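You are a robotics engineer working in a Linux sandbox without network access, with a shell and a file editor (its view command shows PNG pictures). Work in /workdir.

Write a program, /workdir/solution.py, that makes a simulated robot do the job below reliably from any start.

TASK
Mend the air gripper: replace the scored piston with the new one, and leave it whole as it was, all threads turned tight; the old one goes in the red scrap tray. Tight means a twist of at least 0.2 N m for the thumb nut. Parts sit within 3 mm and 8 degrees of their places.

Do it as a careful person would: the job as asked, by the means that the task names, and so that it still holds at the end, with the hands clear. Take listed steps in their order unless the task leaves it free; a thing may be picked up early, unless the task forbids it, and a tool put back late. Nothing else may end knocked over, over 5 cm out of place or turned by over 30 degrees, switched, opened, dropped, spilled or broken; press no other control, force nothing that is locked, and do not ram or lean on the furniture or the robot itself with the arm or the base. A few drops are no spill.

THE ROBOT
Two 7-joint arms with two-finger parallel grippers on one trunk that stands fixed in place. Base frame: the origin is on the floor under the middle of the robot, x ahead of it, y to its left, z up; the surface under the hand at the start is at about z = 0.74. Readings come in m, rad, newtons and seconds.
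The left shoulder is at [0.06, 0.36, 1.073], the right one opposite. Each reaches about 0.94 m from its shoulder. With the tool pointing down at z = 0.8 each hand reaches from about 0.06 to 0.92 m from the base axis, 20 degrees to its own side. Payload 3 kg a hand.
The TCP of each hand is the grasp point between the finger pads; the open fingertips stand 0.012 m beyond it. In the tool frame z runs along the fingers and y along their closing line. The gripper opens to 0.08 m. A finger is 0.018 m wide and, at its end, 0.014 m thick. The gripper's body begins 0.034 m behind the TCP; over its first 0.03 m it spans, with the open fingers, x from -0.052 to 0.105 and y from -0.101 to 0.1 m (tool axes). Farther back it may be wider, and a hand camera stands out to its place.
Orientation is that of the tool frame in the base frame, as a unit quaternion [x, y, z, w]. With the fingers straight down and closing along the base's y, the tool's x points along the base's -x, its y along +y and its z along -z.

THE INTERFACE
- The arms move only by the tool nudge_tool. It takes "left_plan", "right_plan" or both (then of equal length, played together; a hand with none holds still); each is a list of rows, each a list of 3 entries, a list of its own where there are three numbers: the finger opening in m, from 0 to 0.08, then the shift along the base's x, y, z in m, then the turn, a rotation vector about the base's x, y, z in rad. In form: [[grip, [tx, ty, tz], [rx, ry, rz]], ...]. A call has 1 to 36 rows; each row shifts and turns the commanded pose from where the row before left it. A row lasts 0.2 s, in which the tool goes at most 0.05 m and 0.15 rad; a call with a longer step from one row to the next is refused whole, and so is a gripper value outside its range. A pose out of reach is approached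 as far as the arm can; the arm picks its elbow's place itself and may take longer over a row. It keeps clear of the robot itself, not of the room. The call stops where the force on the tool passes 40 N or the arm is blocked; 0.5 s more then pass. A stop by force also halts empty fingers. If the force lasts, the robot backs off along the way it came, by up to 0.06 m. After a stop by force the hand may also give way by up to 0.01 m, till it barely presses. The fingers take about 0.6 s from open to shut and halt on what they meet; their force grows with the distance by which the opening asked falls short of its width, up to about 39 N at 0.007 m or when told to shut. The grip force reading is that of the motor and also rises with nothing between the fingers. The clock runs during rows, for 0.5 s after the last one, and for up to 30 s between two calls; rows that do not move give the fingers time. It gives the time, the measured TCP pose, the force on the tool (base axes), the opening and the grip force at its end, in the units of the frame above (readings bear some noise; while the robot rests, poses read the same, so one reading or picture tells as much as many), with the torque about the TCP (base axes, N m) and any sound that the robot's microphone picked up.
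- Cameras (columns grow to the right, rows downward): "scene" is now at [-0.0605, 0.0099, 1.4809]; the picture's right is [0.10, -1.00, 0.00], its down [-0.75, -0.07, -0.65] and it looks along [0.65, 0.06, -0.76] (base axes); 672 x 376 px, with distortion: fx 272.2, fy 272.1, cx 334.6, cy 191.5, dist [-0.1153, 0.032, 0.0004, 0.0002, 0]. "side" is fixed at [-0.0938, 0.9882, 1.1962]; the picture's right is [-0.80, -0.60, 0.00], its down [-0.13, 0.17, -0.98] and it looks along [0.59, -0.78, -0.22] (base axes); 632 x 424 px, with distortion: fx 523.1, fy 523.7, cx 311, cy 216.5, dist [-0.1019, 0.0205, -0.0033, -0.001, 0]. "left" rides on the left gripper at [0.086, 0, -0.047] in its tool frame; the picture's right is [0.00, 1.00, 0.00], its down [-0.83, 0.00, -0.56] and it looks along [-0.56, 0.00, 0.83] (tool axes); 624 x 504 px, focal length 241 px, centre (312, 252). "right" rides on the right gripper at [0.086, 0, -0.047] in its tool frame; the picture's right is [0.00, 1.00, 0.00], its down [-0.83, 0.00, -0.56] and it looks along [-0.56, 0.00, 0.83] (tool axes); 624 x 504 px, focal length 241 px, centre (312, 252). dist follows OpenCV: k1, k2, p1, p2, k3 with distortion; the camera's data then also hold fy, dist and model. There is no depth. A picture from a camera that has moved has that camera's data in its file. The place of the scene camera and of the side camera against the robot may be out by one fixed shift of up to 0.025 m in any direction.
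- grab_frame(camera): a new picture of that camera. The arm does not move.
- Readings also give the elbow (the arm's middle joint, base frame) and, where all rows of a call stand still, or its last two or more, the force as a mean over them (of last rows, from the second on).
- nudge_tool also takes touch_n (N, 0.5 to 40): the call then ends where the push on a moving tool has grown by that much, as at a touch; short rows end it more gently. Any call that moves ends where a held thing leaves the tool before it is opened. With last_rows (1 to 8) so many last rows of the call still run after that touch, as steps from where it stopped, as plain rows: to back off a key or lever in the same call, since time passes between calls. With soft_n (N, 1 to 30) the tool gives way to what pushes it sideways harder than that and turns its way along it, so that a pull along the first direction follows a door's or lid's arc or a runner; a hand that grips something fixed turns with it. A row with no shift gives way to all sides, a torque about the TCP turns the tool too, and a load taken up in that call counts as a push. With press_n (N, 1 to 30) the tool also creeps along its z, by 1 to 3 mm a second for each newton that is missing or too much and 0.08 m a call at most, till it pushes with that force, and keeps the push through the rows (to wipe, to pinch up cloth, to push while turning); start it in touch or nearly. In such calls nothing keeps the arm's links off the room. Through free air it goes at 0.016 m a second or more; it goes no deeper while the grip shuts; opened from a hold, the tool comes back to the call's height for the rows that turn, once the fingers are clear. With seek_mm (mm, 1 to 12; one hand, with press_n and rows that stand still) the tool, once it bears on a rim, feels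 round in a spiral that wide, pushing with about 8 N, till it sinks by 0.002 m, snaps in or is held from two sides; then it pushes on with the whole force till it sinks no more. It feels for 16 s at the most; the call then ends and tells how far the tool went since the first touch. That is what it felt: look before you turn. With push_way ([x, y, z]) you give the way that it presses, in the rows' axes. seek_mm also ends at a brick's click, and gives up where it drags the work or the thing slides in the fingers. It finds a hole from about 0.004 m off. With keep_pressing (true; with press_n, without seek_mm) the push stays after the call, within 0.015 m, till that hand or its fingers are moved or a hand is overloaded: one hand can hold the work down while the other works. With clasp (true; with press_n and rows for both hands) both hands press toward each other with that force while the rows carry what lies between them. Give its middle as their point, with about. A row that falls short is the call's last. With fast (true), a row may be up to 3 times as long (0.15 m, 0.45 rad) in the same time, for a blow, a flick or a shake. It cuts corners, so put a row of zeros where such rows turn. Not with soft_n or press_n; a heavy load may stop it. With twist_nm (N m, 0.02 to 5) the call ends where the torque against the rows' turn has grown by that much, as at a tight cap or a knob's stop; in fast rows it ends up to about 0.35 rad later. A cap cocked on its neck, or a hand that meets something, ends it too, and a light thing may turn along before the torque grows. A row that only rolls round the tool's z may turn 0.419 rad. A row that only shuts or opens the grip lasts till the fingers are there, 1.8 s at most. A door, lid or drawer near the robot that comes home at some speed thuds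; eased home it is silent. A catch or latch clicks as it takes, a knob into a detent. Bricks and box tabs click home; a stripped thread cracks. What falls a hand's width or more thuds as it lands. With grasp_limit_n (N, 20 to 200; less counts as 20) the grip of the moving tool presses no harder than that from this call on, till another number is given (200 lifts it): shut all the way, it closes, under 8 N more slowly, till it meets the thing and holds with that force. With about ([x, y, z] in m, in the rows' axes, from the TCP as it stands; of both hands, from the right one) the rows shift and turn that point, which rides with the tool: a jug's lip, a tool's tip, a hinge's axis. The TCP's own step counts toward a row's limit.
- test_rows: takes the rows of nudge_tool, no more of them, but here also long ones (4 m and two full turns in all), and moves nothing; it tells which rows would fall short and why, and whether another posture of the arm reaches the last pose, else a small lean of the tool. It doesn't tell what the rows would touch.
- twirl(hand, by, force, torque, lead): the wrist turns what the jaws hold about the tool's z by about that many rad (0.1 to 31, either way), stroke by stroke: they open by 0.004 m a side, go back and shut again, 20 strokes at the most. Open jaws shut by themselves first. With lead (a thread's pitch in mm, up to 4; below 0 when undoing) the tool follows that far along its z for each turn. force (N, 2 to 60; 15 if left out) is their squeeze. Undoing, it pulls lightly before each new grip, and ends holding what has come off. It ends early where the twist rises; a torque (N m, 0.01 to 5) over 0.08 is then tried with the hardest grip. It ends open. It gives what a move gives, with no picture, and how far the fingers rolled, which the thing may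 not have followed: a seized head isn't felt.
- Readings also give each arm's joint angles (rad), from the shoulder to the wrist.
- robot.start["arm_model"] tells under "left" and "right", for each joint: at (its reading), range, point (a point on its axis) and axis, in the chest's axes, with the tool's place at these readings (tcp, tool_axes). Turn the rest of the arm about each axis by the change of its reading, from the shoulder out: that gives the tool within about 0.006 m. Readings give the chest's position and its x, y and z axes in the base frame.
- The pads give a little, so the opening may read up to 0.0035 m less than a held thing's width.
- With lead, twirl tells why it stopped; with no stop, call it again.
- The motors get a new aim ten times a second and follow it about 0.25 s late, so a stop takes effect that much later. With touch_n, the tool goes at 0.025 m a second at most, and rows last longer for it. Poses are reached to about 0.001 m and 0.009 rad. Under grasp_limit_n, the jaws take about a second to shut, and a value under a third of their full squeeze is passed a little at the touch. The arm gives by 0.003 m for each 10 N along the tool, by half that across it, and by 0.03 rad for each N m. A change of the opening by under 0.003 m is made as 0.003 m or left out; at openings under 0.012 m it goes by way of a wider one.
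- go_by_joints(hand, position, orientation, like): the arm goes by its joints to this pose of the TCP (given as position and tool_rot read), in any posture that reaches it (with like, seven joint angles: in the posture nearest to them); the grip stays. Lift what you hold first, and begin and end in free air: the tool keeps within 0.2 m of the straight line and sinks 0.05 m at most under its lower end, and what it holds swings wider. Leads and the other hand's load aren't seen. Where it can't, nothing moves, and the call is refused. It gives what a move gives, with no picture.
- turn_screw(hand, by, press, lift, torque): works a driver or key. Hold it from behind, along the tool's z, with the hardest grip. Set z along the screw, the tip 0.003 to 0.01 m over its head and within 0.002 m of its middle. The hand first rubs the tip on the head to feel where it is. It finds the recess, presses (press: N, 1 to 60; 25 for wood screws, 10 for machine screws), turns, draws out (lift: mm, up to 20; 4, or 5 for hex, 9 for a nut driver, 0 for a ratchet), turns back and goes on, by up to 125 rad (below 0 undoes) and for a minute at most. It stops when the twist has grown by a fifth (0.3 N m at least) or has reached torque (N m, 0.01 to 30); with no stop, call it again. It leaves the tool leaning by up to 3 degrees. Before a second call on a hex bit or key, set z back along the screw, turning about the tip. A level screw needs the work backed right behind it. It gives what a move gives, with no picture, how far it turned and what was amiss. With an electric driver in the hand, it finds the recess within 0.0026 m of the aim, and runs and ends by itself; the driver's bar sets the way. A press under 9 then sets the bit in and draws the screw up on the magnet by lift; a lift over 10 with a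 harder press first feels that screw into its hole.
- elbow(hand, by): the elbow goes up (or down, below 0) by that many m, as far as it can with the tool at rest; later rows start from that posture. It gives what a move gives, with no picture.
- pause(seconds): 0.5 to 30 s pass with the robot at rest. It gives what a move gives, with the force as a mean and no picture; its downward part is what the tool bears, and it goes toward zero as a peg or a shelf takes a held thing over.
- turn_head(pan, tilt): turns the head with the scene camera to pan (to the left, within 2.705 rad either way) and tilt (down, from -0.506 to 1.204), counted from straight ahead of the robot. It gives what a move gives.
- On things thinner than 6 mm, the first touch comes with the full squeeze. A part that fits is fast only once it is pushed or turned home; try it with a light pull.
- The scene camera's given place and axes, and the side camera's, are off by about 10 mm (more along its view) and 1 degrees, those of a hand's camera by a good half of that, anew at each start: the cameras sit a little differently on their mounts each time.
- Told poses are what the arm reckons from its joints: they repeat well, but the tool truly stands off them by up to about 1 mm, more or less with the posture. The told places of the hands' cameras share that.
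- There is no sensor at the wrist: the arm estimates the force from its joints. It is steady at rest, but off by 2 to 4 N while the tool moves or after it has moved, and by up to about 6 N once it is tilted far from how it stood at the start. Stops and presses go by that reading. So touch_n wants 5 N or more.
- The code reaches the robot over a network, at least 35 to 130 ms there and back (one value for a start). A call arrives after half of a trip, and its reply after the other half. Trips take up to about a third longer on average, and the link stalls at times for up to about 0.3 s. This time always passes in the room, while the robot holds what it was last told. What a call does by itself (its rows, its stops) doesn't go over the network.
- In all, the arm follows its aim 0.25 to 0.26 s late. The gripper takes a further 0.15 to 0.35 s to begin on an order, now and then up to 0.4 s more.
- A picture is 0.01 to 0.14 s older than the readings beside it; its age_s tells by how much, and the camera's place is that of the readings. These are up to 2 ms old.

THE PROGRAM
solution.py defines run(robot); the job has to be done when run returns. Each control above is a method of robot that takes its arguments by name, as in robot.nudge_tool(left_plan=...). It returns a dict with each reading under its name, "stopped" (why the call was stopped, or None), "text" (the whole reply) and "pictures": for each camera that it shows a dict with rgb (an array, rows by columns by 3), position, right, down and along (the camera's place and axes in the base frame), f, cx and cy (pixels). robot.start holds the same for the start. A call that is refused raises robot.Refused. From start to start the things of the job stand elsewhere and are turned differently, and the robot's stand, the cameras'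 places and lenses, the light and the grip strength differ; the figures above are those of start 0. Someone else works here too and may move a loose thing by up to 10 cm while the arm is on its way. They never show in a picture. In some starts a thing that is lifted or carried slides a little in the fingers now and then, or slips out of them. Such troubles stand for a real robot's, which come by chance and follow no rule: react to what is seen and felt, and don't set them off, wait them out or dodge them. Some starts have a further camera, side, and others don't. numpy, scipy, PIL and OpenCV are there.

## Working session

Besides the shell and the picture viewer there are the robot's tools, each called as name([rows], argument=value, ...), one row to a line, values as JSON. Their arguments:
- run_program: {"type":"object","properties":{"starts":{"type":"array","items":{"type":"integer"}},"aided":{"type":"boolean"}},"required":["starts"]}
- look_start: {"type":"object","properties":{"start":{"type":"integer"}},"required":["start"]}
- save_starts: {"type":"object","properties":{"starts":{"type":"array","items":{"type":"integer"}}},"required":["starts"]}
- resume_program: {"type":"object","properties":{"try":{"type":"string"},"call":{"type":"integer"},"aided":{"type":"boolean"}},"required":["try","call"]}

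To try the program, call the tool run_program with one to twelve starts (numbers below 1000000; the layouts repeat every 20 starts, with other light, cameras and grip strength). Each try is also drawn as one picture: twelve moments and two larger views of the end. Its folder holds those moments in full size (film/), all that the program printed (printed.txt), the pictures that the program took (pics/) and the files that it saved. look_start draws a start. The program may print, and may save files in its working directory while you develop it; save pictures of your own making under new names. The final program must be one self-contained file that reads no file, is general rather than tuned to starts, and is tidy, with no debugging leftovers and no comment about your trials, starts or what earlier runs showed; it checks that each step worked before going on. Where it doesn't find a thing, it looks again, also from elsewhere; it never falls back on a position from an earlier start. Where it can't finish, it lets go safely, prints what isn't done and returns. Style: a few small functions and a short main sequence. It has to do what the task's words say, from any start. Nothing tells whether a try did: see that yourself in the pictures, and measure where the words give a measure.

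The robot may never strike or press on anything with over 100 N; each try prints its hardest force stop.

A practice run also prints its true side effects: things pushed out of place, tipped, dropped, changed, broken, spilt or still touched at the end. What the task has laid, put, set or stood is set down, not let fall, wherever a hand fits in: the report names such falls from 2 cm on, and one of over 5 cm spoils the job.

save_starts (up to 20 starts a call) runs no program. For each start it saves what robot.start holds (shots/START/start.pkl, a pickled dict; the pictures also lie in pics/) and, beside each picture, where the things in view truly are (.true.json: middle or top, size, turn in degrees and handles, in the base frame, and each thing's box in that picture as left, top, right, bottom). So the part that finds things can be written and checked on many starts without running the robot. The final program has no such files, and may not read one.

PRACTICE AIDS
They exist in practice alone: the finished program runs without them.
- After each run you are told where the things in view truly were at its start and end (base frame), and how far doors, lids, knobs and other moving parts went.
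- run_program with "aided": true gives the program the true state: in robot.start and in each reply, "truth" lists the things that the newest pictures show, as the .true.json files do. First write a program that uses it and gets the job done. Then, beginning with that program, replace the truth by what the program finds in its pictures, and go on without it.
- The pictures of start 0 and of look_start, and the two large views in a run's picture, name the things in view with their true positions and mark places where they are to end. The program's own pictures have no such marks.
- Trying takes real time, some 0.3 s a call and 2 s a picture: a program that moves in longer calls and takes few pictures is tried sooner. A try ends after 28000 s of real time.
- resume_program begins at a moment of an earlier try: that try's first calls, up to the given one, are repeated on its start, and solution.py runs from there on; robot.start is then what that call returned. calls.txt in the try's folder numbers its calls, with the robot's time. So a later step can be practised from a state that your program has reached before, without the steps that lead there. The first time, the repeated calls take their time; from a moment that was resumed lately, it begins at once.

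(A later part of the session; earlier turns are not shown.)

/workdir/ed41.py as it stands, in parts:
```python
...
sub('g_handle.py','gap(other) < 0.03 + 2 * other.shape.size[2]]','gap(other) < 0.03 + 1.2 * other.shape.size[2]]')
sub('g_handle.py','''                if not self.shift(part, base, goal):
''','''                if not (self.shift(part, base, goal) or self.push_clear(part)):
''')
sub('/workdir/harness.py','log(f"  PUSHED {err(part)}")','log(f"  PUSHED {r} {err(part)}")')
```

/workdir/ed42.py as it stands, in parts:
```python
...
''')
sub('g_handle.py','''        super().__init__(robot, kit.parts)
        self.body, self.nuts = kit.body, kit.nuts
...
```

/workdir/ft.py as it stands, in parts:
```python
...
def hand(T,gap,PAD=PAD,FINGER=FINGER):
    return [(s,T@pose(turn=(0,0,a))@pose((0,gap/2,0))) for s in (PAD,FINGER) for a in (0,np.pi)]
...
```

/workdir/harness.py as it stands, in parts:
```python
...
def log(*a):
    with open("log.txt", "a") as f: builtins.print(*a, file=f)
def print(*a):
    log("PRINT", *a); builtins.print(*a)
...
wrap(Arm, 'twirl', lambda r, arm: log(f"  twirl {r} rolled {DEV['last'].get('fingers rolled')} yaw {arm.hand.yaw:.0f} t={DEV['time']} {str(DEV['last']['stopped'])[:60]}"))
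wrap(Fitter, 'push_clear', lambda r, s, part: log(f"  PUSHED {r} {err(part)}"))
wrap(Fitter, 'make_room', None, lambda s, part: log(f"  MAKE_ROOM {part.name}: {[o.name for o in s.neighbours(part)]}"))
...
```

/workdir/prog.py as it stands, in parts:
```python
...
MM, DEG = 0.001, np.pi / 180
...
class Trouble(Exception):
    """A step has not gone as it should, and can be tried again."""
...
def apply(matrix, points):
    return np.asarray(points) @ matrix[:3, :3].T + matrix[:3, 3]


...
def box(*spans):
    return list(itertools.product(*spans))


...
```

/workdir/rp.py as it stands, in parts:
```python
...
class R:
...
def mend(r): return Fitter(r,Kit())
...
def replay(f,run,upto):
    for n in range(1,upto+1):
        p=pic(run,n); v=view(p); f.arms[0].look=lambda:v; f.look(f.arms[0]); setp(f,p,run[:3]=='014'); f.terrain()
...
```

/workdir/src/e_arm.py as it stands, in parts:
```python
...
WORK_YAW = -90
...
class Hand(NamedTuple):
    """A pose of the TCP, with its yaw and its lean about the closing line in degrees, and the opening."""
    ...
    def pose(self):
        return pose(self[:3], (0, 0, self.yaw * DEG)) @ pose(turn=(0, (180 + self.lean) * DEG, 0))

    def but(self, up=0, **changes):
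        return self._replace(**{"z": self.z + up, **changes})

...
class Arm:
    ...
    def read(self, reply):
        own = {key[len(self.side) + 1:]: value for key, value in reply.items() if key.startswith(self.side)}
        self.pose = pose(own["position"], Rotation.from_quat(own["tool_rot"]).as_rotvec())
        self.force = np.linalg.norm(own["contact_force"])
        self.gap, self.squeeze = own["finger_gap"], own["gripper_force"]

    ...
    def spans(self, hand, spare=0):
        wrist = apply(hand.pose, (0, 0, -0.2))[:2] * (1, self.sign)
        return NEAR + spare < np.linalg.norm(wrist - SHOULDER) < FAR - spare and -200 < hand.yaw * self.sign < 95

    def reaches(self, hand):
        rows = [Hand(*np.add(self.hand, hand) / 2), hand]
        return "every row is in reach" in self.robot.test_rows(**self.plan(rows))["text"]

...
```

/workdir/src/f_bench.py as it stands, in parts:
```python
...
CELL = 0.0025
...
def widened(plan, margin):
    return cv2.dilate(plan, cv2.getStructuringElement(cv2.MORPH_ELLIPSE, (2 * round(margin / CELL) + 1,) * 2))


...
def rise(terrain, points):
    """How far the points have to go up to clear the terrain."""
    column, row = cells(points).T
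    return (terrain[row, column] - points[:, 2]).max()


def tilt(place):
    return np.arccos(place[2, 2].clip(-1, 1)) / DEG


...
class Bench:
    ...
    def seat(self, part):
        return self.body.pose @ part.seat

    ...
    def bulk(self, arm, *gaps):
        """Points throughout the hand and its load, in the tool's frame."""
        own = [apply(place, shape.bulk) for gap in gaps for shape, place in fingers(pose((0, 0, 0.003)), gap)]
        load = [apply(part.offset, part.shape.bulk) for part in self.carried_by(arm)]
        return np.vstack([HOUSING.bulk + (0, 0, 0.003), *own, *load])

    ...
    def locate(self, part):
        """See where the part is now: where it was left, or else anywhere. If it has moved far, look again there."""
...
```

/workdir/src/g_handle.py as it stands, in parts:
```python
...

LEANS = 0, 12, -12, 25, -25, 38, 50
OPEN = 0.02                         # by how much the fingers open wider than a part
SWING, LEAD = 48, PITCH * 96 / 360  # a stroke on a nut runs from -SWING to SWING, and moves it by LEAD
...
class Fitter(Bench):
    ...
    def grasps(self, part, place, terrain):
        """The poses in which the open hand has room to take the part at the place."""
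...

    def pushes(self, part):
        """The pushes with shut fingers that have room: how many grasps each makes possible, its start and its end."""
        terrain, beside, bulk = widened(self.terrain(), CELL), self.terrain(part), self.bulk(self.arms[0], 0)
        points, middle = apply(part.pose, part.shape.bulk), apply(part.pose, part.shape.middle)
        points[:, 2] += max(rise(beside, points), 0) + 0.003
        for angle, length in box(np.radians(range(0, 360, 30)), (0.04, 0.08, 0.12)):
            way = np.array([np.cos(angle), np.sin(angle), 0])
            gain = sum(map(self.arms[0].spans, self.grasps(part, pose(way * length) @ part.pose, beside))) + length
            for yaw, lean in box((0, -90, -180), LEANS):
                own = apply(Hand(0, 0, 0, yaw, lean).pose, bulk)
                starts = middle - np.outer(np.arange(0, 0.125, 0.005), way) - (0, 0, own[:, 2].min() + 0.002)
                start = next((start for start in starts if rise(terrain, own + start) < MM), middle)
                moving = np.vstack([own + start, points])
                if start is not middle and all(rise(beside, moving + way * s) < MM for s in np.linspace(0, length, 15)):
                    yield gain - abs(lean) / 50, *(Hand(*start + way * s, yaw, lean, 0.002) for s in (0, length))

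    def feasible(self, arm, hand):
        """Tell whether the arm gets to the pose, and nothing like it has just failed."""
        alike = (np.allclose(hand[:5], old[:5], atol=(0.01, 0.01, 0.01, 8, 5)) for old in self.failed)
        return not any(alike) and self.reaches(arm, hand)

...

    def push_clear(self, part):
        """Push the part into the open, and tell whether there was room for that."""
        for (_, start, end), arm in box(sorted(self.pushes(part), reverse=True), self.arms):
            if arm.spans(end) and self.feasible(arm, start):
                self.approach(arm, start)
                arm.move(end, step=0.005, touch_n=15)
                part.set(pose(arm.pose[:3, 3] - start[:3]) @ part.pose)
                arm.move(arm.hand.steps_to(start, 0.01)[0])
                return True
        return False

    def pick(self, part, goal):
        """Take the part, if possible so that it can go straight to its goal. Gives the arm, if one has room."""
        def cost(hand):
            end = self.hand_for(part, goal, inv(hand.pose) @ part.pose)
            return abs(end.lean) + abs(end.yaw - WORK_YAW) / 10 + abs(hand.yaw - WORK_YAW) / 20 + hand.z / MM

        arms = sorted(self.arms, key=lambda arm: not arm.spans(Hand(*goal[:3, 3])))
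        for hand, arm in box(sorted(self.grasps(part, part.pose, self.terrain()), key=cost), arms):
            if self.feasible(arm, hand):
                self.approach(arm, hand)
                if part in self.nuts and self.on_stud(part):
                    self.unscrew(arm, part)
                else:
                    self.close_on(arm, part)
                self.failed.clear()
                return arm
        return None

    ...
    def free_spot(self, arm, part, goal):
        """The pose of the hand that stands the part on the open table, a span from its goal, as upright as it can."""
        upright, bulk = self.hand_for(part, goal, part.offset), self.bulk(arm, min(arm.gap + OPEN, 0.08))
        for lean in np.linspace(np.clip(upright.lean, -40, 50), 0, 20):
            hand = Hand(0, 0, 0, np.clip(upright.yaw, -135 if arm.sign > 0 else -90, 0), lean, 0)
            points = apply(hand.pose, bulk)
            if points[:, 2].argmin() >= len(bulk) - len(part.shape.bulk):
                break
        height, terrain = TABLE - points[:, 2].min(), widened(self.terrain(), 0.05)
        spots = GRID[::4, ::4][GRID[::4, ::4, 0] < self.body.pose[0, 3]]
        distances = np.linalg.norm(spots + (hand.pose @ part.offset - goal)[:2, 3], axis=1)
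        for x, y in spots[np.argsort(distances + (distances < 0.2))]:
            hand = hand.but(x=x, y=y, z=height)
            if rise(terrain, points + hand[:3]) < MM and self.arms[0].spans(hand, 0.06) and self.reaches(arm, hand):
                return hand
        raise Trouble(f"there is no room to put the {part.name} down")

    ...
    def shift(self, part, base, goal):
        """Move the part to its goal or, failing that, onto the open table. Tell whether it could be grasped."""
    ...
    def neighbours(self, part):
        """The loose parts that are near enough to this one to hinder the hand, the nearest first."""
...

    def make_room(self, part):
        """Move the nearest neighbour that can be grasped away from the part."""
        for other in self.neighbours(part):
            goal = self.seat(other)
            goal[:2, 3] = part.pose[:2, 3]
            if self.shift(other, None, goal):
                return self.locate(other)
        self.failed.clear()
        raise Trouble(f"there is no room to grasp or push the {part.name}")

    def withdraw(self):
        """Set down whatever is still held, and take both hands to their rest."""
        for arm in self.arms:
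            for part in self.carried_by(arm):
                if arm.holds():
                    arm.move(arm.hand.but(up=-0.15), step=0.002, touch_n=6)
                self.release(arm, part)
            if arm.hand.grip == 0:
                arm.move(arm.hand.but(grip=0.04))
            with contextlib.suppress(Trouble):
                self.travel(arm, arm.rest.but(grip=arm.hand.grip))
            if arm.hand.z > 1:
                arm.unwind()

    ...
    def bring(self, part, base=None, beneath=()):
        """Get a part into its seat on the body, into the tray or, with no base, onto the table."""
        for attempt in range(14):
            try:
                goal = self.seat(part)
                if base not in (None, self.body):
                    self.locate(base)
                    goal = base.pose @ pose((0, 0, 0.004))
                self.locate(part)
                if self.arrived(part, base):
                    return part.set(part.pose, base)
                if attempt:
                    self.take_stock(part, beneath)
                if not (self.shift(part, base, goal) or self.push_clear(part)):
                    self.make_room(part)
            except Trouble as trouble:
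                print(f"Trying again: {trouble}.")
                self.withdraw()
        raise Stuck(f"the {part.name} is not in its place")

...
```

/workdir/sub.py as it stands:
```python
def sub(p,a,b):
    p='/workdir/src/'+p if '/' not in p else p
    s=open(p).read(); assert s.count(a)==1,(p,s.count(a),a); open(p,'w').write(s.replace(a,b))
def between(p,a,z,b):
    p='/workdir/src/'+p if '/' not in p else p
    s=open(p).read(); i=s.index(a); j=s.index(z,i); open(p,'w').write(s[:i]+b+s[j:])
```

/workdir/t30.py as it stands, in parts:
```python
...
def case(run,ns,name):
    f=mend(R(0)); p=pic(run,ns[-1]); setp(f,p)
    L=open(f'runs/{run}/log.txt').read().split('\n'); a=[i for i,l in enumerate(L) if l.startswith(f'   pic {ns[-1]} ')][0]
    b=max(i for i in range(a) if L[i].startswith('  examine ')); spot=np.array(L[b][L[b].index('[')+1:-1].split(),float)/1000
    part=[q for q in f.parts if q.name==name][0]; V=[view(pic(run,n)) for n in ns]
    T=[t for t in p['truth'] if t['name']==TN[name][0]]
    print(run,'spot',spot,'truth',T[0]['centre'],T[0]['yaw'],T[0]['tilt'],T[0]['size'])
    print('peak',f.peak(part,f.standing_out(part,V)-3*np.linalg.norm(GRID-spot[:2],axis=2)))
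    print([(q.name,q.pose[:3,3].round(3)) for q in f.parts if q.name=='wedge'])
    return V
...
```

View /workdir/v/a.png

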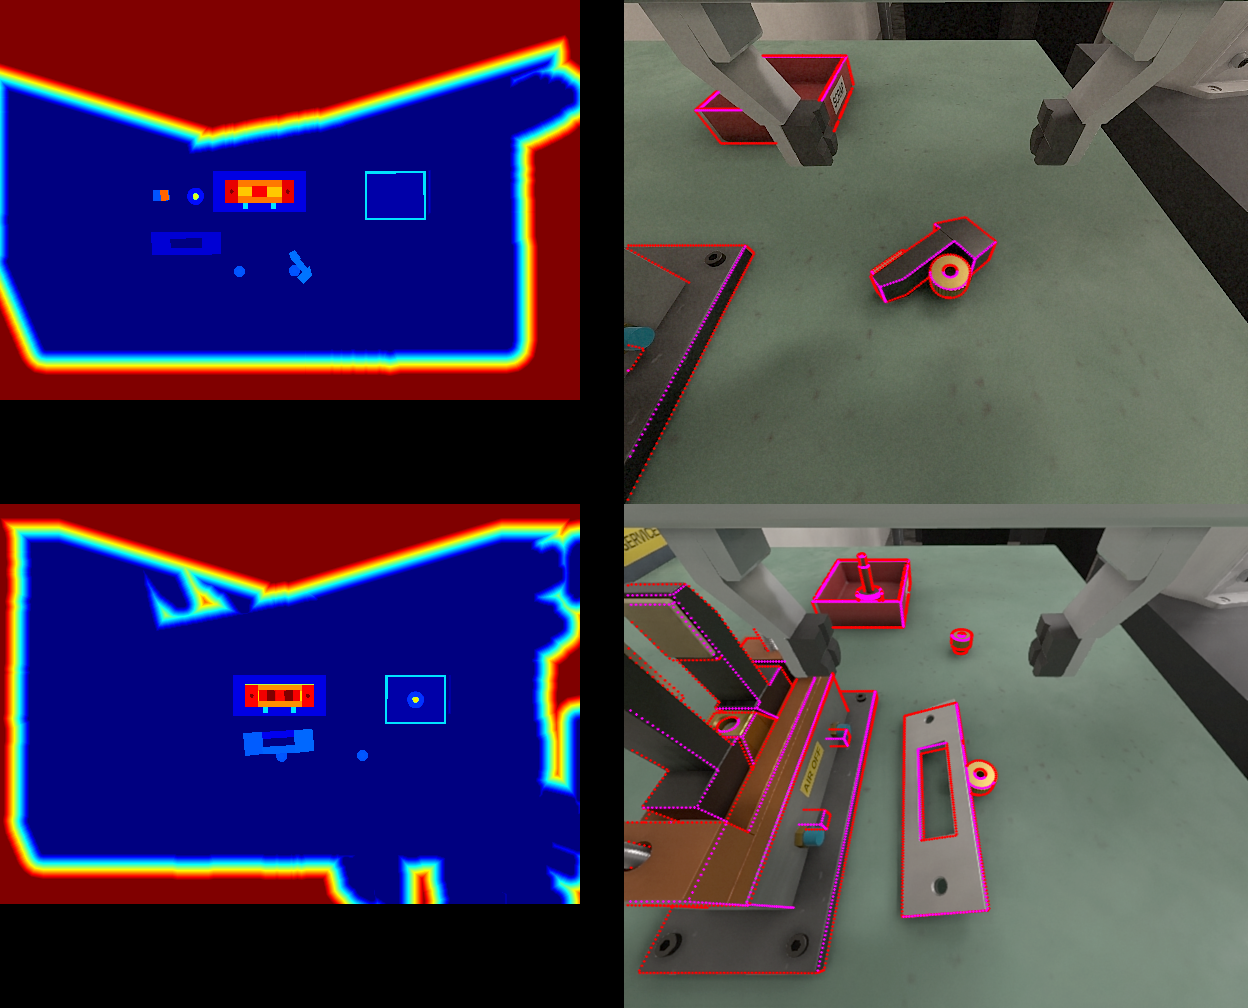

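```bash
cd /workdir; cat > ed43.py <<'E'
from sub import *
between('g_handle.py','    def pushes(self','    def feasible','''    def pushes(self, part, *movable):
        """The pushes with shut fingers that have room: how many grasps each makes possible, its start and its end."""
        terrain, beside, fixed = widened(self.terrain(), CELL), self.terrain(part), self.terrain(part, *movable)
        points, middle = apply(part.pose, part.shape.bulk), apply(part.pose, part.shape.middle)
        points[:, 2] += max(rise(fixed, points), 0) + 0.003
        for angle, length in box(np.radians(range(0, 360, 30)), (0.04, 0.08, 0.12)):
            way = np.array([np.cos(angle), np.sin(angle), 0])
            gain = sum(map(self.arms[0].spans, self.grasps(part, pose(way * length) @ part.pose, beside))) + length
            for yaw, lean in box((0, -90, -180), LEANS):
                own = apply(Hand(0, 0, 0, yaw, lean).pose, self.bulk(self.arms[0], 0))
                starts = middle - np.outer(np.arange(0, 0.125, 0.005), way) - (0, 0, own[:, 2].min() + 0.002)
                start = next((start for start in starts if rise(terrain, own + start) < MM), middle)
                moving = np.vstack([own + start, points])
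                if start is not middle and all(rise(fixed, moving + way * s) < MM for s in np.linspace(0, length, 15)):
                    yield gain - abs(lean) / 50, *(Hand(*start + way * s, yaw, lean, 0.002) for s in (0, length))

''')
sub('g_handle.py','''    def push_clear(self, part):
        """Push the part into the open, and tell whether there was room for that."""
        for (_, start, end), arm in box(sorted(self.pushes(part), reverse=True), self.arms):''','''    def push_clear(self, part, *movable):
        """Push the part into the open, if need be past the movable parts. Tell whether there was room for that."""
        for (_, start, end), arm in box(sorted(self.pushes(part, *movable), reverse=True), self.arms):''')
between('g_handle.py','    def make_room(self','    def withdraw(self','''    def move_away(self, other, part):
        goal = self.seat(other)
        goal[:2, 3] = part.pose[:2, 3]
        moved = self.shift(other, None, goal)
        if moved:
            self.locate(other)
        return moved

    def make_room(self, part):
        """Push the part clear, or else move a neighbour away, or else push it clear in spite of its neighbours."""
        near = self.neighbours(part)
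        if not (self.push_clear(part) or any(self.move_away(other, part) for other in near)
                or self.push_clear(part, *near)):
            self.failed.clear()
            raise Trouble(f"there is no room to grasp or push the {part.name}")

''')
sub('g_handle.py','if not (self.shift(part, base, goal) or self.push_clear(part)):','if not self.shift(part, base, goal):')
sub('g_handle.py','''            return abs(end.lean) + abs(end.yaw - WORK_YAW) / 10 + abs(hand.yaw - WORK_YAW) / 20 + hand.z / MM
''','''            leaning = abs(end.lean) + 3 * abs(end.lean - np.clip(end.lean, *LEAN_LIMITS))
            return leaning + abs(end.yaw - WORK_YAW) / 10 + abs(hand.yaw - WORK_YAW) / 20 + hand.z / MM
''')
sub('g_handle.py','np.clip(upright.lean, -40, 50)','np.clip(upright.lean, *LEAN_LIMITS)')
sub('g_handle.py','LEANS = 0, 12, -12, 25, -25, 38, 50\n','LEANS, LEAN_LIMITS = (0, 12, -12, 25, -25, 38, 50), (-40, 50)\n')
sub('g_handle.py','''                self.failed.clear()
                return arm
''','''                if tilt(part.pose) < 8:  # a grasp on a fallen part has worked only once the part stands again
                    self.failed.clear()
                return arm
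''')
sub('g_handle.py','''            if rise(terrain, points + hand[:3]) < MM and self.arms[0].spans(hand, 0.06) and self.reaches(arm, hand):
''','''            handy = self.arms[0].spans(hand.but(lean=0), 0.06)
            if handy and rise(terrain, points + hand[:3]) < MM and self.reaches(arm, hand):
''')
sub('/workdir/harness.py','lambda r, s, part: log(f"  PUSHED {r}','lambda r, s, part, *m: log(f"  PUSHED {r} {len(m)}')
E
python3 ed43.py; python3 build.py; cat > t31.py <<'E'
from rp import *
for run,key,idx in (('022_start61','MAKE_ROOM jaw',7),):
    L=open(f'runs/{run}/log.txt').read().split('\n'); a=[i for i,l in enumerate(L) if key in l][1]
    n=max(int(l.split()[1]) for l in L[:a] if l.startswith('   pic'))
    f=mend(R(int(run[-2:]))); replay(f,run,n); part=f.parts[idx]
    t=time.time(); P=sorted(f.pushes(part,*f.neighbours(part)),reverse=True); print(run,n,part.name,part.pose[:3,3],len(list(f.grasps(part,part.pose,f.terrain()))),len(P),round(time.time()-t,1))
    for g,s,e in P[:4]: print('  ',round(g,2),np.array(s),np.array(e[:3]))
E
timeout 500 python3 t31.py; grep -n 'STOP' runs/022_start{61,62,66,69,70,71}/log.txt | grep -v 'inject\|touch\|twist' | cut -c1-230
```

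```text
1013 lines; longest 119
022_start61 114 jaw [ 0.4  -0.02  0.75] 0 587 5.6
   14.12 [0.46 0.05 0.76 0.   0.   0.  ] [ 0.4  -0.06  0.76]
   14.12 [   0.46    0.05    0.76 -180.      0.      0.  ] [ 0.4  -0.06  0.76]
   14.12 [  0.45   0.04   0.76 -90.     0.     0.  ] [ 0.39 -0.06  0.76]
   14.12 [0.43 0.05 0.76 0.   0.   0.  ] [ 0.43 -0.07  0.76]
runs/022_start61/log.txt:149:    . c157 t=298.4 l p=[420.0 150.1 758.8] e=[-0.0 0.1 9.1] y-90 l0 F=[-0 1 0] gap=24.9 sq=46  STOP stopped in row 10 (left hand): the force on the tool changed by as muc
runs/022_start61/log.txt:242:    . c252 t=473.8 l p=[420.2 9.7 759.4] e=[0.2 -0.3 9.9] y-90 l-0 F=[-2 -1 1] gap=24.9 sq=46  STOP stopped in row 10 (left hand): the force on the tool changed by as muc
runs/022_start61/log.txt:269:    . c279 t=514.7 l p=[490.1 349.6 753.1] e=[0.1 -0.4 9.4] y-90 l-0 F=[-2 -0 0] gap=53.8 sq=46  STOP stopped in row 11 (left hand): the force on the tool changed by as muc
runs/022_start61/log.txt:294:    . c306 t=554.6 l p=[609.5 340.2 792.1] e=[-0.5 0.2 9.5] y-90 l-0 F=[-2 0 -2] gap=23.9 sq=46  STOP stopped in row 11 (left hand): the force on the tool changed by as muc
runs/022_start61/log.txt:388:    . c403 t=712.8 l p=[480.1 -60.0 792.4] e=[0.1 0.0 10.1] y-89 l50 F=[-2 1 -2] gap=23.9 sq=46  STOP stopped in row 10 (left hand): the force on the tool changed by as muc
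runs/022_start61/log.txt:421:    . c438 t=768.4 l p=[480.7 -59.9 792.2] e=[0.7 0.1 10.5] y-90 l50 F=[-2 3 -1] gap=23.9 sq=46  STOP stopped in row 10 (left hand): the force on the tool changed by as muc
runs/022_start61/log.txt:454:    . c473 t=826.2 l p=[480.4 -60.0 792.2] e=[0.4 0.0 10.2] y-91 l50 F=[-2 1 -1] gap=23.9 sq=46  STOP stopped in row 10 (left hand): the force on the tool changed by as muc
runs/022_start61/log.txt:487:    . c508 t=885.1 l p=[479.9 -59.7 792.7] e=[-0.1 0.3 10.6] y-90 l50 F=[-2 2 -2] gap=23.9 sq=46  STOP stopped in row 10 (left hand): the force on the tool changed by as muc
runs/022_start61/log.txt:550:    . c573 t=995.3 l p=[479.5 -59.5 792.9] e=[-0.5 0.5 10.7] y-90 l50 F=[-3 1 -2] gap=23.9 sq=46  STOP stopped in row 10 (left hand): the force on the tool changed by as muc
runs/022_start61/log.txt:583:    . c608 t=1050.5 l p=[480.7 -60.0 792.8] e=[0.7 0.0 10.6] y-90 l50 F=[-2 2 -3] gap=23.9 sq=46  STOP stopped in row 10 (left hand): the force on the tool changed by as muc
runs/022_start61/log.txt:613:    . c640 t=1105.2 l p=[479.9 -59.9 802.1] e=[-0.1 0.1 0.1] y-90 l50 F=[-3 1 2] gap=0.0 sq=36  STOP stopped in row 11 (left hand): the held thing left the tool; the comma
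runs/022_start61/log.txt:653:    . c680 t=1176.2 l p=[480.6 -59.9 792.3] e=[0.6 0.1 10.4] y-90 l50 F=[-1 1 -2] gap=23.9 sq=46  STOP stopped in row 10 (left hand): the force on the tool changed by as muc
runs/022_start61/log.txt:683:    . c712 t=1231.7 l p=[481.4 -39.8 802.0] e=[1.4 20.2 -0.3] y-90 l50 F=[-1 -0 0] gap=0.0 sq=35  STOP stopped in row 9 (left hand): the held thing left the tool; the comman
runs/022_start62/log.txt:223:    . c232 t=420.6 l p=[480.3 150.5 758.3] e=[0.3 0.5 9.0] y-90 l0 F=[1 -2 2] gap=25.0 sq=39  STOP stopped in row 12 (left hand): the force on the tool changed by as muc
runs/022_start62/log.txt:250:    . c259 t=457.8 l p=[469.7 370.6 753.0] e=[-0.3 0.6 10.1] y-90 l0 F=[2 -0 1] gap=53.8 sq=38  STOP stopped in row 9 (left hand): the force on the tool changed by as much
runs/022_start62/log.txt:275:    . c286 t=493.8 l p=[630.3 370.7 791.5] e=[0.3 0.7 9.7] y-90 l-0 F=[2 -1 1] gap=23.9 sq=38  STOP stopped in row 10 (left hand): the force on the tool changed by as muc
runs/022_start62/log.txt:300:    . c313 t=530.2 l p=[470.0 69.7 792.0] e=[-0.0 -0.3 9.6] y-90 l-0 F=[0 -0 -3] gap=23.9 sq=38  STOP stopped in row 11 (left hand): the force on the tool changed by as muc
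runs/022_start62/log.txt:325:    . c340 t=566.3 l p=[489.9 -100.1 757.3] e=[-0.1 -0.1 9.0] y-90 l-0 F=[2 -0 1] gap=23.9 sq=38  STOP stopped in row 12 (left hand): the force on the tool changed by as muc
runs/022_start62/log.txt:415:    . c434 t=736.6 l p=[549.8 519.5 753.2] e=[-0.2 -0.5 7.7] y-90 l-0 F=[3 -0 -2] gap=53.8 sq=39  STOP stopped in row 12 (left hand): the force on the tool changed by as muc
runs/022_start62/log.txt:449:    . c471 t=791.8 l p=[460.1 -189.8 784.9] e=[0.1 0.2 9.8] y-90 l-0 F=[1 -1 1] gap=13.3 sq=38  STOP stopped in row 11 (left hand): the force on the tool changed by as muc
runs/022_start62/log.txt:554:    . c580 t=979.0 l p=[670.3 149.2 809.0] e=[0.2 -0.2 3.2] y-90 l-0 F=[2 0 2] gap=13.3 sq=38  STOP stopped in row 30 (left hand): the force on the tool changed by as muc
runs/022_start62/log.txt:641:    . c669 t=1159.9 l p=[670.8 149.2 839.3] e=[0.7 -0.5 13.5] y-90 l-0 F=[2 1 -0] gap=23.9 sq=38  STOP stopped in row 11 (left hand): the force on the tool changed by as muc
runs/022_start62/log.txt:644:    . c671 t=1170.1 l p=[669.6 148.8 829.3] e=[0.9 0.3 3.5] y-90 l-0 F=[1 -0 2] gap=23.9 sq=38  STOP stopped in row 4 (left hand): the force on the tool changed by as much
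runs/022_start62/log.txt:743:    . c781 t=1339.9 l p=[460.2 69.6 795.9] e=[0.2 -0.4 10.9] y0 l50 F=[2 0 -1] gap=20.0 sq=38  STOP stopped in row 10 (left hand): the force on the tool changed by as muc
runs/022_start62/log.txt:762:    . c800 t=1375.5 l p=[670.0 125.2 860.0] e=[-0.1 -0.4 3.3] y-90 l-0 F=[2 -0 -2] gap=23.9 sq=39  STOP stopped in row 22 (left hand): the force on the tool changed by as muc
runs/022_start62/log.txt:787:    . c827 t=1413.0 l p=[670.0 174.0 860.0] e=[-0.1 -0.2 2.9] y-90 l-0 F=[1 0 -2] gap=23.9 sq=38  STOP stopped in row 22 (left hand): the force on the tool changed by as muc
runs/022_start62/log.txt:812:    . c855 t=1456.6 l p=[670.8 215.4 843.5] e=[0.7 -0.6 3.1] y-90 l-0 F=[2 -2 1] gap=53.8 sq=39  STOP stopped in row 9 (left hand): the force on the tool changed by as much
runs/022_start62/log.txt:837:    . c882 t=1492.3 l p=[670.3 79.8 864.7] e=[0.3 0.1 2.8] y-90 l-0 F=[1 -2 -1] gap=25.0 sq=38  STOP stopped in row 12 (left hand): the force on the tool changed by as muc
runs/022_start62/log.txt:912:    . c959 t=1683.5 l p=[534.9 274.8 768.7] e=[0.0 0.1 150.0] y-90 l-0 F=[1 -0 1] gap=24.2 sq=38  STOP stopped in row 4 (left hand): the force on the tool changed by as much
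runs/022_start62/log.txt:953:    . c999 t=1737.7 l p=[670.2 219.9 865.2] e=[0.1 0.1 2.8] y-90 l-0 F=[0 -1 2] gap=24.4 sq=38  STOP stopped in row 12 (left hand): the force on the tool changed by as muc
runs/022_start62/log.txt:956:    . c1001 t=1739.9 l p=[670.3 219.5 864.8] e=[0.1 -0.4 0.6] y-138 l0 F=[3 0 2] gap=24.4 sq=38  STOP stopped in row 4 (left hand): the force on the tool passed its limit a
runs/022_start62/log.txt:962:    . c1008 t=1750.0 l p=[470.1 219.4 759.0] e=[0.1 -0.6 9.6] y-90 l-0 F=[1 -0 3] gap=24.4 sq=38  STOP stopped in row 10 (left hand): the force on the tool changed by as muc
runs/022_start62/log.txt:996:    . c1043 t=1795.5 l p=[670.2 219.8 865.4] e=[0.1 0.0 2.5] y-90 l-0 F=[-1 1 1] gap=24.4 sq=38  STOP stopped in row 12 (left hand): the force on the tool changed by as muc
runs/022_start66/log.txt:117:    . c125 t=242.1 l p=[460.2 139.8 758.9] e=[0.2 -0.2 9.8] y-90 l-0 F=[1 1 -0] gap=24.8 sq=47  STOP stopped in row 10 (left hand): the force on the tool changed by as muc
runs/022_start66/log.txt:214:    . c225 t=413.3 l p=[460.4 -240.8 765.4] e=[0.4 -0.8 10.7] y-89 l-1 F=[1 0 0] gap=24.8 sq=47  STOP stopped in row 9 (left hand): the force on the tool changed by as much
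runs/022_start66/log.txt:241:    . c252 t=452.2 l p=[610.1 270.0 754.2] e=[0.1 0.0 11.0] y-90 l-0 F=[-1 0 1] gap=53.6 sq=48  STOP stopped in row 10 (left hand): the force on the tool changed by as muc
runs/022_start66/log.txt:270:    . c284 t=492.5 l p=[430.4 -90.3 793.9] e=[0.4 -0.3 9.4] y-90 l-1 F=[1 2 -3] gap=23.9 sq=47  STOP stopped in row 10 (left hand): the force on the tool changed by as muc
runs/022_start66/log.txt:295:    . c311 t=529.5 l p=[400.4 -170.4 792.6] e=[0.4 -0.4 10.2] y-90 l-0 F=[-0 0 -3] gap=23.9 sq=47  STOP stopped in row 10 (left hand): the force on the tool changed by as muc
runs/022_start66/log.txt:320:    . c338 t=565.6 l p=[489.8 220.0 758.8] e=[-0.2 0.0 10.9] y-90 l-0 F=[-1 -1 -0] gap=23.9 sq=47  STOP stopped in row 10 (left hand): the force on the tool changed by as muc
runs/022_start66/log.txt:345:    . c365 t=606.4 l p=[500.1 380.5 755.2] e=[0.1 0.5 9.8] y-90 l-0 F=[-0 0 -7] gap=53.9 sq=47  STOP stopped in row 10 (left hand): the force on the tool changed by as muc
runs/022_start66/log.txt:380:    . c403 t=670.0 r p=[609.7 -390.5 788.3] e=[0.5 0.4 10.1] y-90 l-0 F=[0 -0 1] gap=13.0 sq=47  STOP stopped in row 11 (right hand): the force on the tool changed by as mu
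runs/022_start66/log.txt:413:    . c439 t=724.7 l p=[619.4 -51.0 808.2] e=[-0.4 -0.5 2.6] y-90 l-0 F=[1 0 0] gap=13.0 sq=47  STOP stopped in row 30 (left hand): the force on the tool changed by as muc
runs/022_start66/log.txt:438:    . c467 t=770.3 l p=[620.3 -50.9 812.0] e=[0.5 -0.4 3.1] y-90 l-0 F=[-0 -1 -6] gap=53.9 sq=46  STOP stopped in row 8 (left hand): the force on the tool changed by as much
runs/022_start66/log.txt:463:    . c494 t=807.7 l p=[620.0 -49.7 829.8] e=[0.2 0.3 3.2] y-90 l-0 F=[0 1 -1] gap=23.6 sq=47  STOP stopped in row 17 (left hand): the force on the tool changed by as muc
runs/022_start66/log.txt:488:    . c521 t=846.8 l p=[619.7 -75.1 860.5] e=[-0.1 -0.5 3.2] y-90 l-0 F=[0 1 -2] gap=23.9 sq=48  STOP stopped in row 23 (left hand): the force on the tool changed by as muc
runs/022_start66/log.txt:513:    . c548 t=885.9 l p=[619.7 -25.8 860.1] e=[-0.2 -0.3 3.0] y-90 l-0 F=[-0 1 -1] gap=23.9 sq=47  STOP stopped in row 23 (left hand): the force on the tool changed by as muc
runs/022_start66/log.txt:585:    . c622 t=998.4 l p=[619.9 15.5 843.3] e=[0.0 -0.3 2.9] y-90 l-0 F=[2 -1 -0] gap=53.6 sq=47  STOP stopped in row 11 (left hand): the force on the tool changed by as muc
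runs/022_start66/log.txt:610:    . c649 t=1034.7 l p=[619.8 -120.3 864.4] e=[0.1 0.0 2.7] y-90 l-0 F=[1 -0 -0] gap=24.8 sq=47  STOP stopped in row 12 (left hand): the force on the tool changed by as muc
runs/022_start66/log.txt:686:    . c727 t=1233.0 l p=[619.8 19.0 865.1] e=[-0.1 -0.1 2.6] y-90 l-0 F=[0 1 1] gap=24.8 sq=47  STOP stopped in row 12 (left hand): the force on the tool changed by as muc
runs/022_start66/log.txt:689:    . c729 t=1235.2 l p=[619.9 18.9 865.0] e=[0.1 -0.1 0.9] y-138 l0 F=[2 2 2] gap=24.5 sq=47  STOP stopped in row 3 (left hand): the force on the tool passed its limit a
runs/022_start66/log.txt:695:    . c736 t=1244.7 l p=[560.3 210.1 759.7] e=[0.3 0.1 10.2] y-90 l-0 F=[0 2 0] gap=24.5 sq=47  STOP stopped in row 10 (left hand): the force on the tool changed by as muc
runs/022_start66/log.txt:728:    . c770 t=1287.4 l p=[560.5 211.6 769.0] e=[0.0 0.1 150.0] y-90 l-0 F=[0 1 -1] gap=23.9 sq=47  STOP stopped in row 4 (left hand): the force on the tool changed by as much
runs/022_start66/log.txt:806:    . c847 t=1398.1 l p=[419.9 10.2 759.5] e=[-0.1 0.2 9.8] y-90 l0 F=[2 0 0] gap=24.8 sq=47  STOP stopped in row 10 (left hand): the force on the tool changed by as muc
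runs/022_start69/log.txt:117:    . c125 t=240.7 l p=[450.1 280.0 759.6] e=[0.1 0.0 10.4] y-90 l0 F=[-1 -1 1] gap=24.9 sq=53  STOP stopped in row 10 (left hand): the force on the tool changed by as muc
runs/022_start69/log.txt:229:    . c237 t=434.6 l p=[570.9 -20.6 865.5] e=[0.0 -0.0 -0.1] y-42 l0 F=[-1 1 2] gap=24.4 sq=53  STOP stopped in row 5 (left hand): the force on the tool passed its limit a
runs/022_start69/log.txt:235:    . c244 t=444.1 l p=[390.3 -109.8 759.9] e=[0.3 0.2 10.2] y-91 l-0 F=[-0 -1 -1] gap=24.4 sq=54  STOP stopped in row 11 (left hand): the force on the tool changed by as muc
runs/022_start69/log.txt:262:    . c271 t=481.9 l p=[570.1 370.0 754.0] e=[0.1 0.0 10.8] y-90 l-0 F=[-1 -1 2] gap=53.8 sq=53  STOP stopped in row 10 (left hand): the force on the tool changed by as muc
runs/022_start69/log.txt:287:    . c298 t=517.9 l p=[390.2 -20.3 793.4] e=[0.2 -0.3 10.9] y-90 l-0 F=[-2 -1 -2] gap=23.9 sq=53  STOP stopped in row 9 (left hand): the force on the tool changed by as much
runs/022_start69/log.txt:312:    . c325 t=554.3 l p=[400.2 190.7 793.1] e=[0.2 0.7 10.6] y-90 l-0 F=[0 -2 -2] gap=23.9 sq=54  STOP stopped in row 10 (left hand): the force on the tool changed by as muc
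runs/022_start69/log.txt:337:    . c352 t=588.4 l p=[399.7 -200.2 762.0] e=[-0.3 -0.2 13.6] y-90 l-0 F=[-1 -2 2] gap=23.7 sq=53  STOP stopped in row 8 (left hand): the force on the tool changed by as much
runs/022_start69/log.txt:362:    . c379 t=628.3 l p=[450.1 430.2 754.9] e=[0.1 0.2 9.1] y-90 l-0 F=[-1 -2 -4] gap=53.9 sq=54  STOP stopped in row 11 (left hand): the force on the tool changed by as muc
runs/022_start69/log.txt:397:    . c417 t=689.6 r p=[559.3 -290.4 788.8] e=[-0.2 0.1 10.8] y-90 l-0 F=[-1 -1 2] gap=13.2 sq=53  STOP stopped in row 9 (right hand): the force on the tool changed by as muc
runs/022_start69/log.txt:430:    . c453 t=738.5 l p=[570.6 50.0 838.0] e=[-0.3 0.1 32.5] y-90 l-0 F=[-2 -2 0] gap=13.2 sq=53  STOP stopped in row 12 (left hand): the force on the tool changed by as muc
runs/022_start69/log.txt:514:    . c539 t=899.5 l p=[570.9 49.6 829.1] e=[0.0 -0.5 2.8] y-90 l-0 F=[-2 -3 2] gap=23.7 sq=53  STOP stopped in row 18 (left hand): the force on the tool changed by as muc
runs/022_start69/log.txt:539:    . c566 t=937.2 l p=[571.1 25.6 860.4] e=[0.2 0.1 3.4] y-90 l-0 F=[-2 -2 -3] gap=23.9 sq=53  STOP stopped in row 23 (left hand): the force on the tool changed by as muc
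runs/022_start69/log.txt:564:    . c593 t=975.3 l p=[571.1 74.1 860.1] e=[0.2 -0.2 3.4] y-90 l-0 F=[-1 -2 -2] gap=23.9 sq=53  STOP stopped in row 23 (left hand): the force on the tool changed by as muc
runs/022_start69/log.txt:589:    . c621 t=1019.0 l p=[570.9 115.6 843.5] e=[0.0 0.0 3.3] y-90 l-0 F=[-1 -2 -0] gap=53.8 sq=53  STOP stopped in row 10 (left hand): the force on the tool changed by as muc
runs/022_start69/log.txt:692:    . c728 t=1257.5 l p=[570.7 119.9 865.3] e=[-0.2 0.6 2.9] y-90 l-0 F=[-1 -3 0] gap=24.9 sq=53  STOP stopped in row 12 (left hand): the force on the tool changed by as muc
runs/022_start69/log.txt:695:    . c730 t=1259.6 l p=[570.7 120.2 865.2] e=[0.0 0.3 0.9] y-138 l0 F=[-1 -3 1] gap=24.4 sq=53  STOP stopped in row 4 (left hand): the force on the tool passed its limit a
runs/022_start69/log.txt:701:    . c737 t=1268.9 l p=[509.6 310.3 759.6] e=[-0.4 0.3 10.2] y-90 l-0 F=[-1 -2 -0] gap=24.4 sq=53  STOP stopped in row 10 (left hand): the force on the tool changed by as muc
runs/022_start69/log.txt:735:    . c772 t=1315.0 l p=[570.7 119.8 864.9] e=[-0.2 0.3 2.7] y-90 l-0 F=[-1 -2 2] gap=24.4 sq=53  STOP stopped in row 12 (left hand): the force on the tool changed by as muc
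runs/022_start70/log.txt:134:    . c140 t=263.0 l p=[570.1 169.9 864.6] e=[0.0 0.1 0.3] y-42 l0 F=[-1 2 -0] gap=24.8 sq=38  STOP stopped in row 5 (left hand): the force on the tool passed its limit a
runs/022_start70/log.txt:140:    . c147 t=273.0 l p=[389.9 79.8 759.0] e=[-0.1 -0.2 9.0] y-90 l0 F=[-1 2 1] gap=24.8 sq=38  STOP stopped in row 11 (left hand): the force on the tool changed by as muc
runs/022_start70/log.txt:237:    . c247 t=444.5 l p=[420.3 -109.9 772.5] e=[0.3 0.1 14.9] y-91 l-29 F=[0 0 2] gap=12.5 sq=38  STOP stopped in row 6 (left hand): the force on the tool changed by as much
runs/022_start70/log.txt:256:    . c266 t=477.2 l p=[420.1 -110.3 762.1] e=[0.1 -0.3 10.9] y-90 l-27 F=[2 -0 1] gap=24.4 sq=38  STOP stopped in row 10 (left hand): the force on the tool changed by as muc
runs/022_start70/log.txt:322:    . c332 t=573.8 l p=[430.4 270.0 791.9] e=[0.4 0.0 10.0] y-90 l-0 F=[-1 2 -3] gap=23.8 sq=38  STOP stopped in row 10 (left hand): the force on the tool changed by as muc
runs/022_start70/log.txt:347:    . c359 t=610.3 l p=[369.9 -0.2 791.6] e=[-0.1 -0.2 9.5] y-90 l-0 F=[0 -1 -2] gap=23.8 sq=38  STOP stopped in row 10 (left hand): the force on the tool changed by as muc
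runs/022_start70/log.txt:372:    . c386 t=646.3 l p=[400.7 -189.8 757.5] e=[0.7 0.2 9.5] y-90 l-0 F=[0 -0 3] gap=23.8 sq=38  STOP stopped in row 11 (left hand): the force on the tool changed by as muc
runs/022_start70/log.txt:397:    . c413 t=686.4 l p=[470.4 470.9 753.3] e=[0.4 0.9 8.3] y-90 l-0 F=[-2 0 -5] gap=53.8 sq=38  STOP stopped in row 11 (left hand): the force on the tool changed by as muc
runs/022_start70/log.txt:505:    . c526 t=860.8 l p=[559.8 -240.2 788.7] e=[-0.0 0.1 10.1] y-90 l-0 F=[0 1 2] gap=13.2 sq=38  STOP stopped in row 11 (left hand): the force on the tool changed by as muc
runs/022_start70/log.txt:537:    . c561 t=911.5 l p=[569.9 100.3 808.9] e=[-0.3 0.0 3.0] y-90 l-0 F=[0 1 0] gap=13.2 sq=38  STOP stopped in row 30 (left hand): the force on the tool changed by as muc
runs/022_start70/log.txt:658:    . c690 t=1093.6 l p=[570.1 419.8 762.9] e=[0.1 -0.2 12.4] y-90 l50 F=[-3 -2 -1] gap=23.8 sq=38  STOP stopped in row 9 (left hand): the force on the tool changed by as much
runs/022_start70/log.txt:684:    . c717 t=1130.4 l p=[570.4 379.3 767.3] e=[0.1 -0.1 150.0] y-90 l35 F=[-2 1 1] gap=23.4 sq=38  STOP stopped in row 4 (left hand): the force on the tool changed by as much
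runs/022_start70/log.txt:709:    . c741 t=1165.9 l p=[569.7 330.3 756.6] e=[-0.3 0.3 9.2] y-90 l-25 F=[2 0 1] gap=23.8 sq=38  STOP stopped in row 10 (left hand): the force on the tool changed by as muc
runs/022_start70/log.txt:738:    . c773 t=1206.1 l p=[570.2 330.2 769.3] e=[0.2 0.2 10.3] y-90 l-32 F=[2 -1 1] gap=23.8 sq=38  STOP stopped in row 9 (left hand): the force on the tool changed by as much
runs/022_start70/log.txt:764:    . c800 t=1245.8 l p=[570.4 100.0 829.3] e=[0.2 -0.1 3.1] y-90 l-0 F=[2 1 2] gap=23.8 sq=38  STOP stopped in row 18 (left hand): the force on the tool changed by as muc
runs/022_start70/log.txt:789:    . c827 t=1283.1 l p=[570.4 75.0 860.1] e=[0.3 -0.2 3.0] y-90 l-0 F=[-0 -0 -1] gap=23.8 sq=38  STOP stopped in row 21 (left hand): the force on the tool changed by as muc
runs/022_start70/log.txt:860:    . c900 t=1384.9 l p=[446.3 255.3 803.0] e=[0.2 -0.1 150.1] y-85 l-0 F=[0 -0 1] gap=23.8 sq=38  STOP stopped in row 3 (left hand): the force on the tool changed by as much
runs/022_start70/log.txt:901:    . c940 t=1447.9 l p=[570.5 124.8 859.6] e=[0.3 0.4 3.1] y-90 l-0 F=[0 0 -3] gap=23.8 sq=38  STOP stopped in row 22 (left hand): the force on the tool changed by as muc
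runs/022_start70/log.txt:978:    . c1021 t=1566.9 l p=[570.4 165.8 843.1] e=[0.2 -0.2 3.1] y-90 l-0 F=[0 -0 1] gap=53.8 sq=38  STOP stopped in row 9 (left hand): the force on the tool changed by as much
runs/022_start70/log.txt:1003:    . c1048 t=1602.0 l p=[570.0 30.0 864.8] e=[-0.1 0.2 2.4] y-90 l-0 F=[3 1 1] gap=24.4 sq=38  STOP stopped in row 12 (left hand): the force on the tool changed by as muc
runs/022_start70/log.txt:1006:    . c1050 t=1604.1 l p=[570.0 29.9 864.6] e=[0.0 -0.1 0.8] y-138 l0 F=[-0 -1 2] gap=25.1 sq=38  STOP stopped in row 3 (left hand): the force on the tool passed its limit a
runs/022_start70/log.txt:1012:    . c1057 t=1613.6 l p=[390.6 -59.8 759.1] e=[0.6 0.2 9.7] y-90 l-0 F=[-1 0 1] gap=25.1 sq=38  STOP stopped in row 10 (left hand): the force on the tool changed by as muc
runs/022_start70/log.txt:1029:    . c1075 t=1636.1 l p=[390.1 -60.0 769.5] e=[0.1 0.0 150.0] y-90 l0 F=[0 -1 2] gap=24.8 sq=38  STOP stopped in row 4 (left hand): the force on the tool changed by as much
runs/022_start70/log.txt:1054:    . c1099 t=1674.5 l p=[570.0 29.1 865.3] e=[-0.1 -0.1 2.8] y-90 l-0 F=[2 1 -0] gap=25.1 sq=38  STOP stopped in row 12 (left hand): the force on the tool changed by as muc
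runs/022_start70/log.txt:1130:    . c1177 t=1874.2 l p=[570.2 169.9 865.2] e=[-0.0 0.1 3.1] y-90 l-0 F=[1 -1 1] gap=24.8 sq=38  STOP stopped in row 12 (left hand): the force on the tool changed by as muc
runs/022_start71/log.txt:117:    . c125 t=244.7 l p=[370.5 99.6 757.7] e=[0.5 -0.4 8.2] y-91 l-0 F=[-0 2 0] gap=24.9 sq=42  STOP stopped in row 11 (left hand): the force on the tool changed by as muc
runs/022_start71/log.txt:210:    . c220 t=413.4 l p=[370.2 -59.9 758.0] e=[0.2 0.1 8.8] y-91 l-0 F=[0 1 0] gap=24.9 sq=43  STOP stopped in row 11 (left hand): the force on the tool changed by as muc
runs/022_start71/log.txt:237:    . c247 t=452.5 l p=[420.1 -140.0 752.6] e=[0.1 0.0 9.3] y-90 l-0 F=[-0 1 -0] gap=53.9 sq=43  STOP stopped in row 10 (left hand): the force on the tool changed by as muc
runs/022_start71/log.txt:262:    . c274 t=489.9 l p=[560.3 280.5 790.8] e=[0.3 0.5 9.1] y-90 l-0 F=[-0 2 -2] gap=23.8 sq=43  STOP stopped in row 10 (left hand): the force on the tool changed by as muc
runs/022_start71/log.txt:287:    . c301 t=527.2 l p=[330.3 29.4 791.7] e=[0.3 -0.6 9.3] y-90 l-0 F=[0 1 -2] gap=23.8 sq=43  STOP stopped in row 11 (left hand): the force on the tool changed by as muc
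runs/022_start71/log.txt:354:    . c372 t=635.4 l p=[467.9 164.3 831.8] e=[-22.1 -195.7 51.2] y-95 l-32 F=[-0 -0 -1] gap=0.0 sq=33  STOP stopped in row 10 (left hand): the held thing left the tool; the comma
runs/022_start71/log.txt:430:    . c446 t=762.8 l p=[349.5 250.5 754.7] e=[-0.5 0.5 8.8] y-90 l50 F=[1 -0 1] gap=23.8 sq=43  STOP stopped in row 10 (left hand): the force on the tool changed by as muc
runs/022_start71/log.txt:443:    . c459 t=782.0 r p=[349.2 257.3 841.1] e=[-0.5 -7.5 34.7] y92 l25 F=[1 -0 -1] gap=80.0 sq=0  STOP None
runs/022_start71/log.txt:462:    . c476 t=808.6 r p=[350.3 256.6 837.4] e=[0.5 -8.2 32.2] y92 l12 F=[1 -1 -0] gap=80.0 sq=0  STOP None
runs/022_start71/log.txt:480:    . c492 t=835.5 r p=[351.0 256.7 838.4] e=[1.4 -8.0 34.2] y-88 l0 F=[-1 -1 -2] gap=80.0 sq=0  STOP None
runs/022_start71/log.txt:499:    . c509 t=865.4 r p=[348.9 255.7 835.6] e=[-1.0 -9.1 31.7] y91 l0 F=[0 0 -2] gap=44.1 sq=0  STOP None
runs/022_start71/log.txt:518:    . c525 t=892.8 r p=[349.3 256.3 837.7] e=[-70.7 776.3 -262.3] y0 l0 F=[0 -1 -1] gap=80.0 sq=0  STOP None
runs/022_start71/log.txt:537:    . c541 t=920.6 r p=[350.3 256.4 838.1] e=[-69.7 776.4 -261.9] y0 l0 F=[-1 -1 -2] gap=80.0 sq=0  STOP None
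runs/022_start71/log.txt:556:    . c557 t=948.8 r p=[349.5 256.5 839.3] e=[-70.5 776.5 -260.7] y0 l0 F=[1 -1 -2] gap=80.0 sq=0  STOP None
runs/022_start71/log.txt:575:    . c573 t=978.4 r p=[349.4 256.7 838.7] e=[-70.6 776.7 -261.3] y0 l0 F=[1 -2 -2] gap=80.0 sq=0  STOP None
runs/022_start71/log.txt:602:    . c599 t=1027.6 l p=[349.9 239.7 767.2] e=[-0.1 -0.3 9.7] y-89 l50 F=[2 0 -1] gap=23.8 sq=43  STOP stopped in row 10 (left hand): the force on the tool changed by as muc
```

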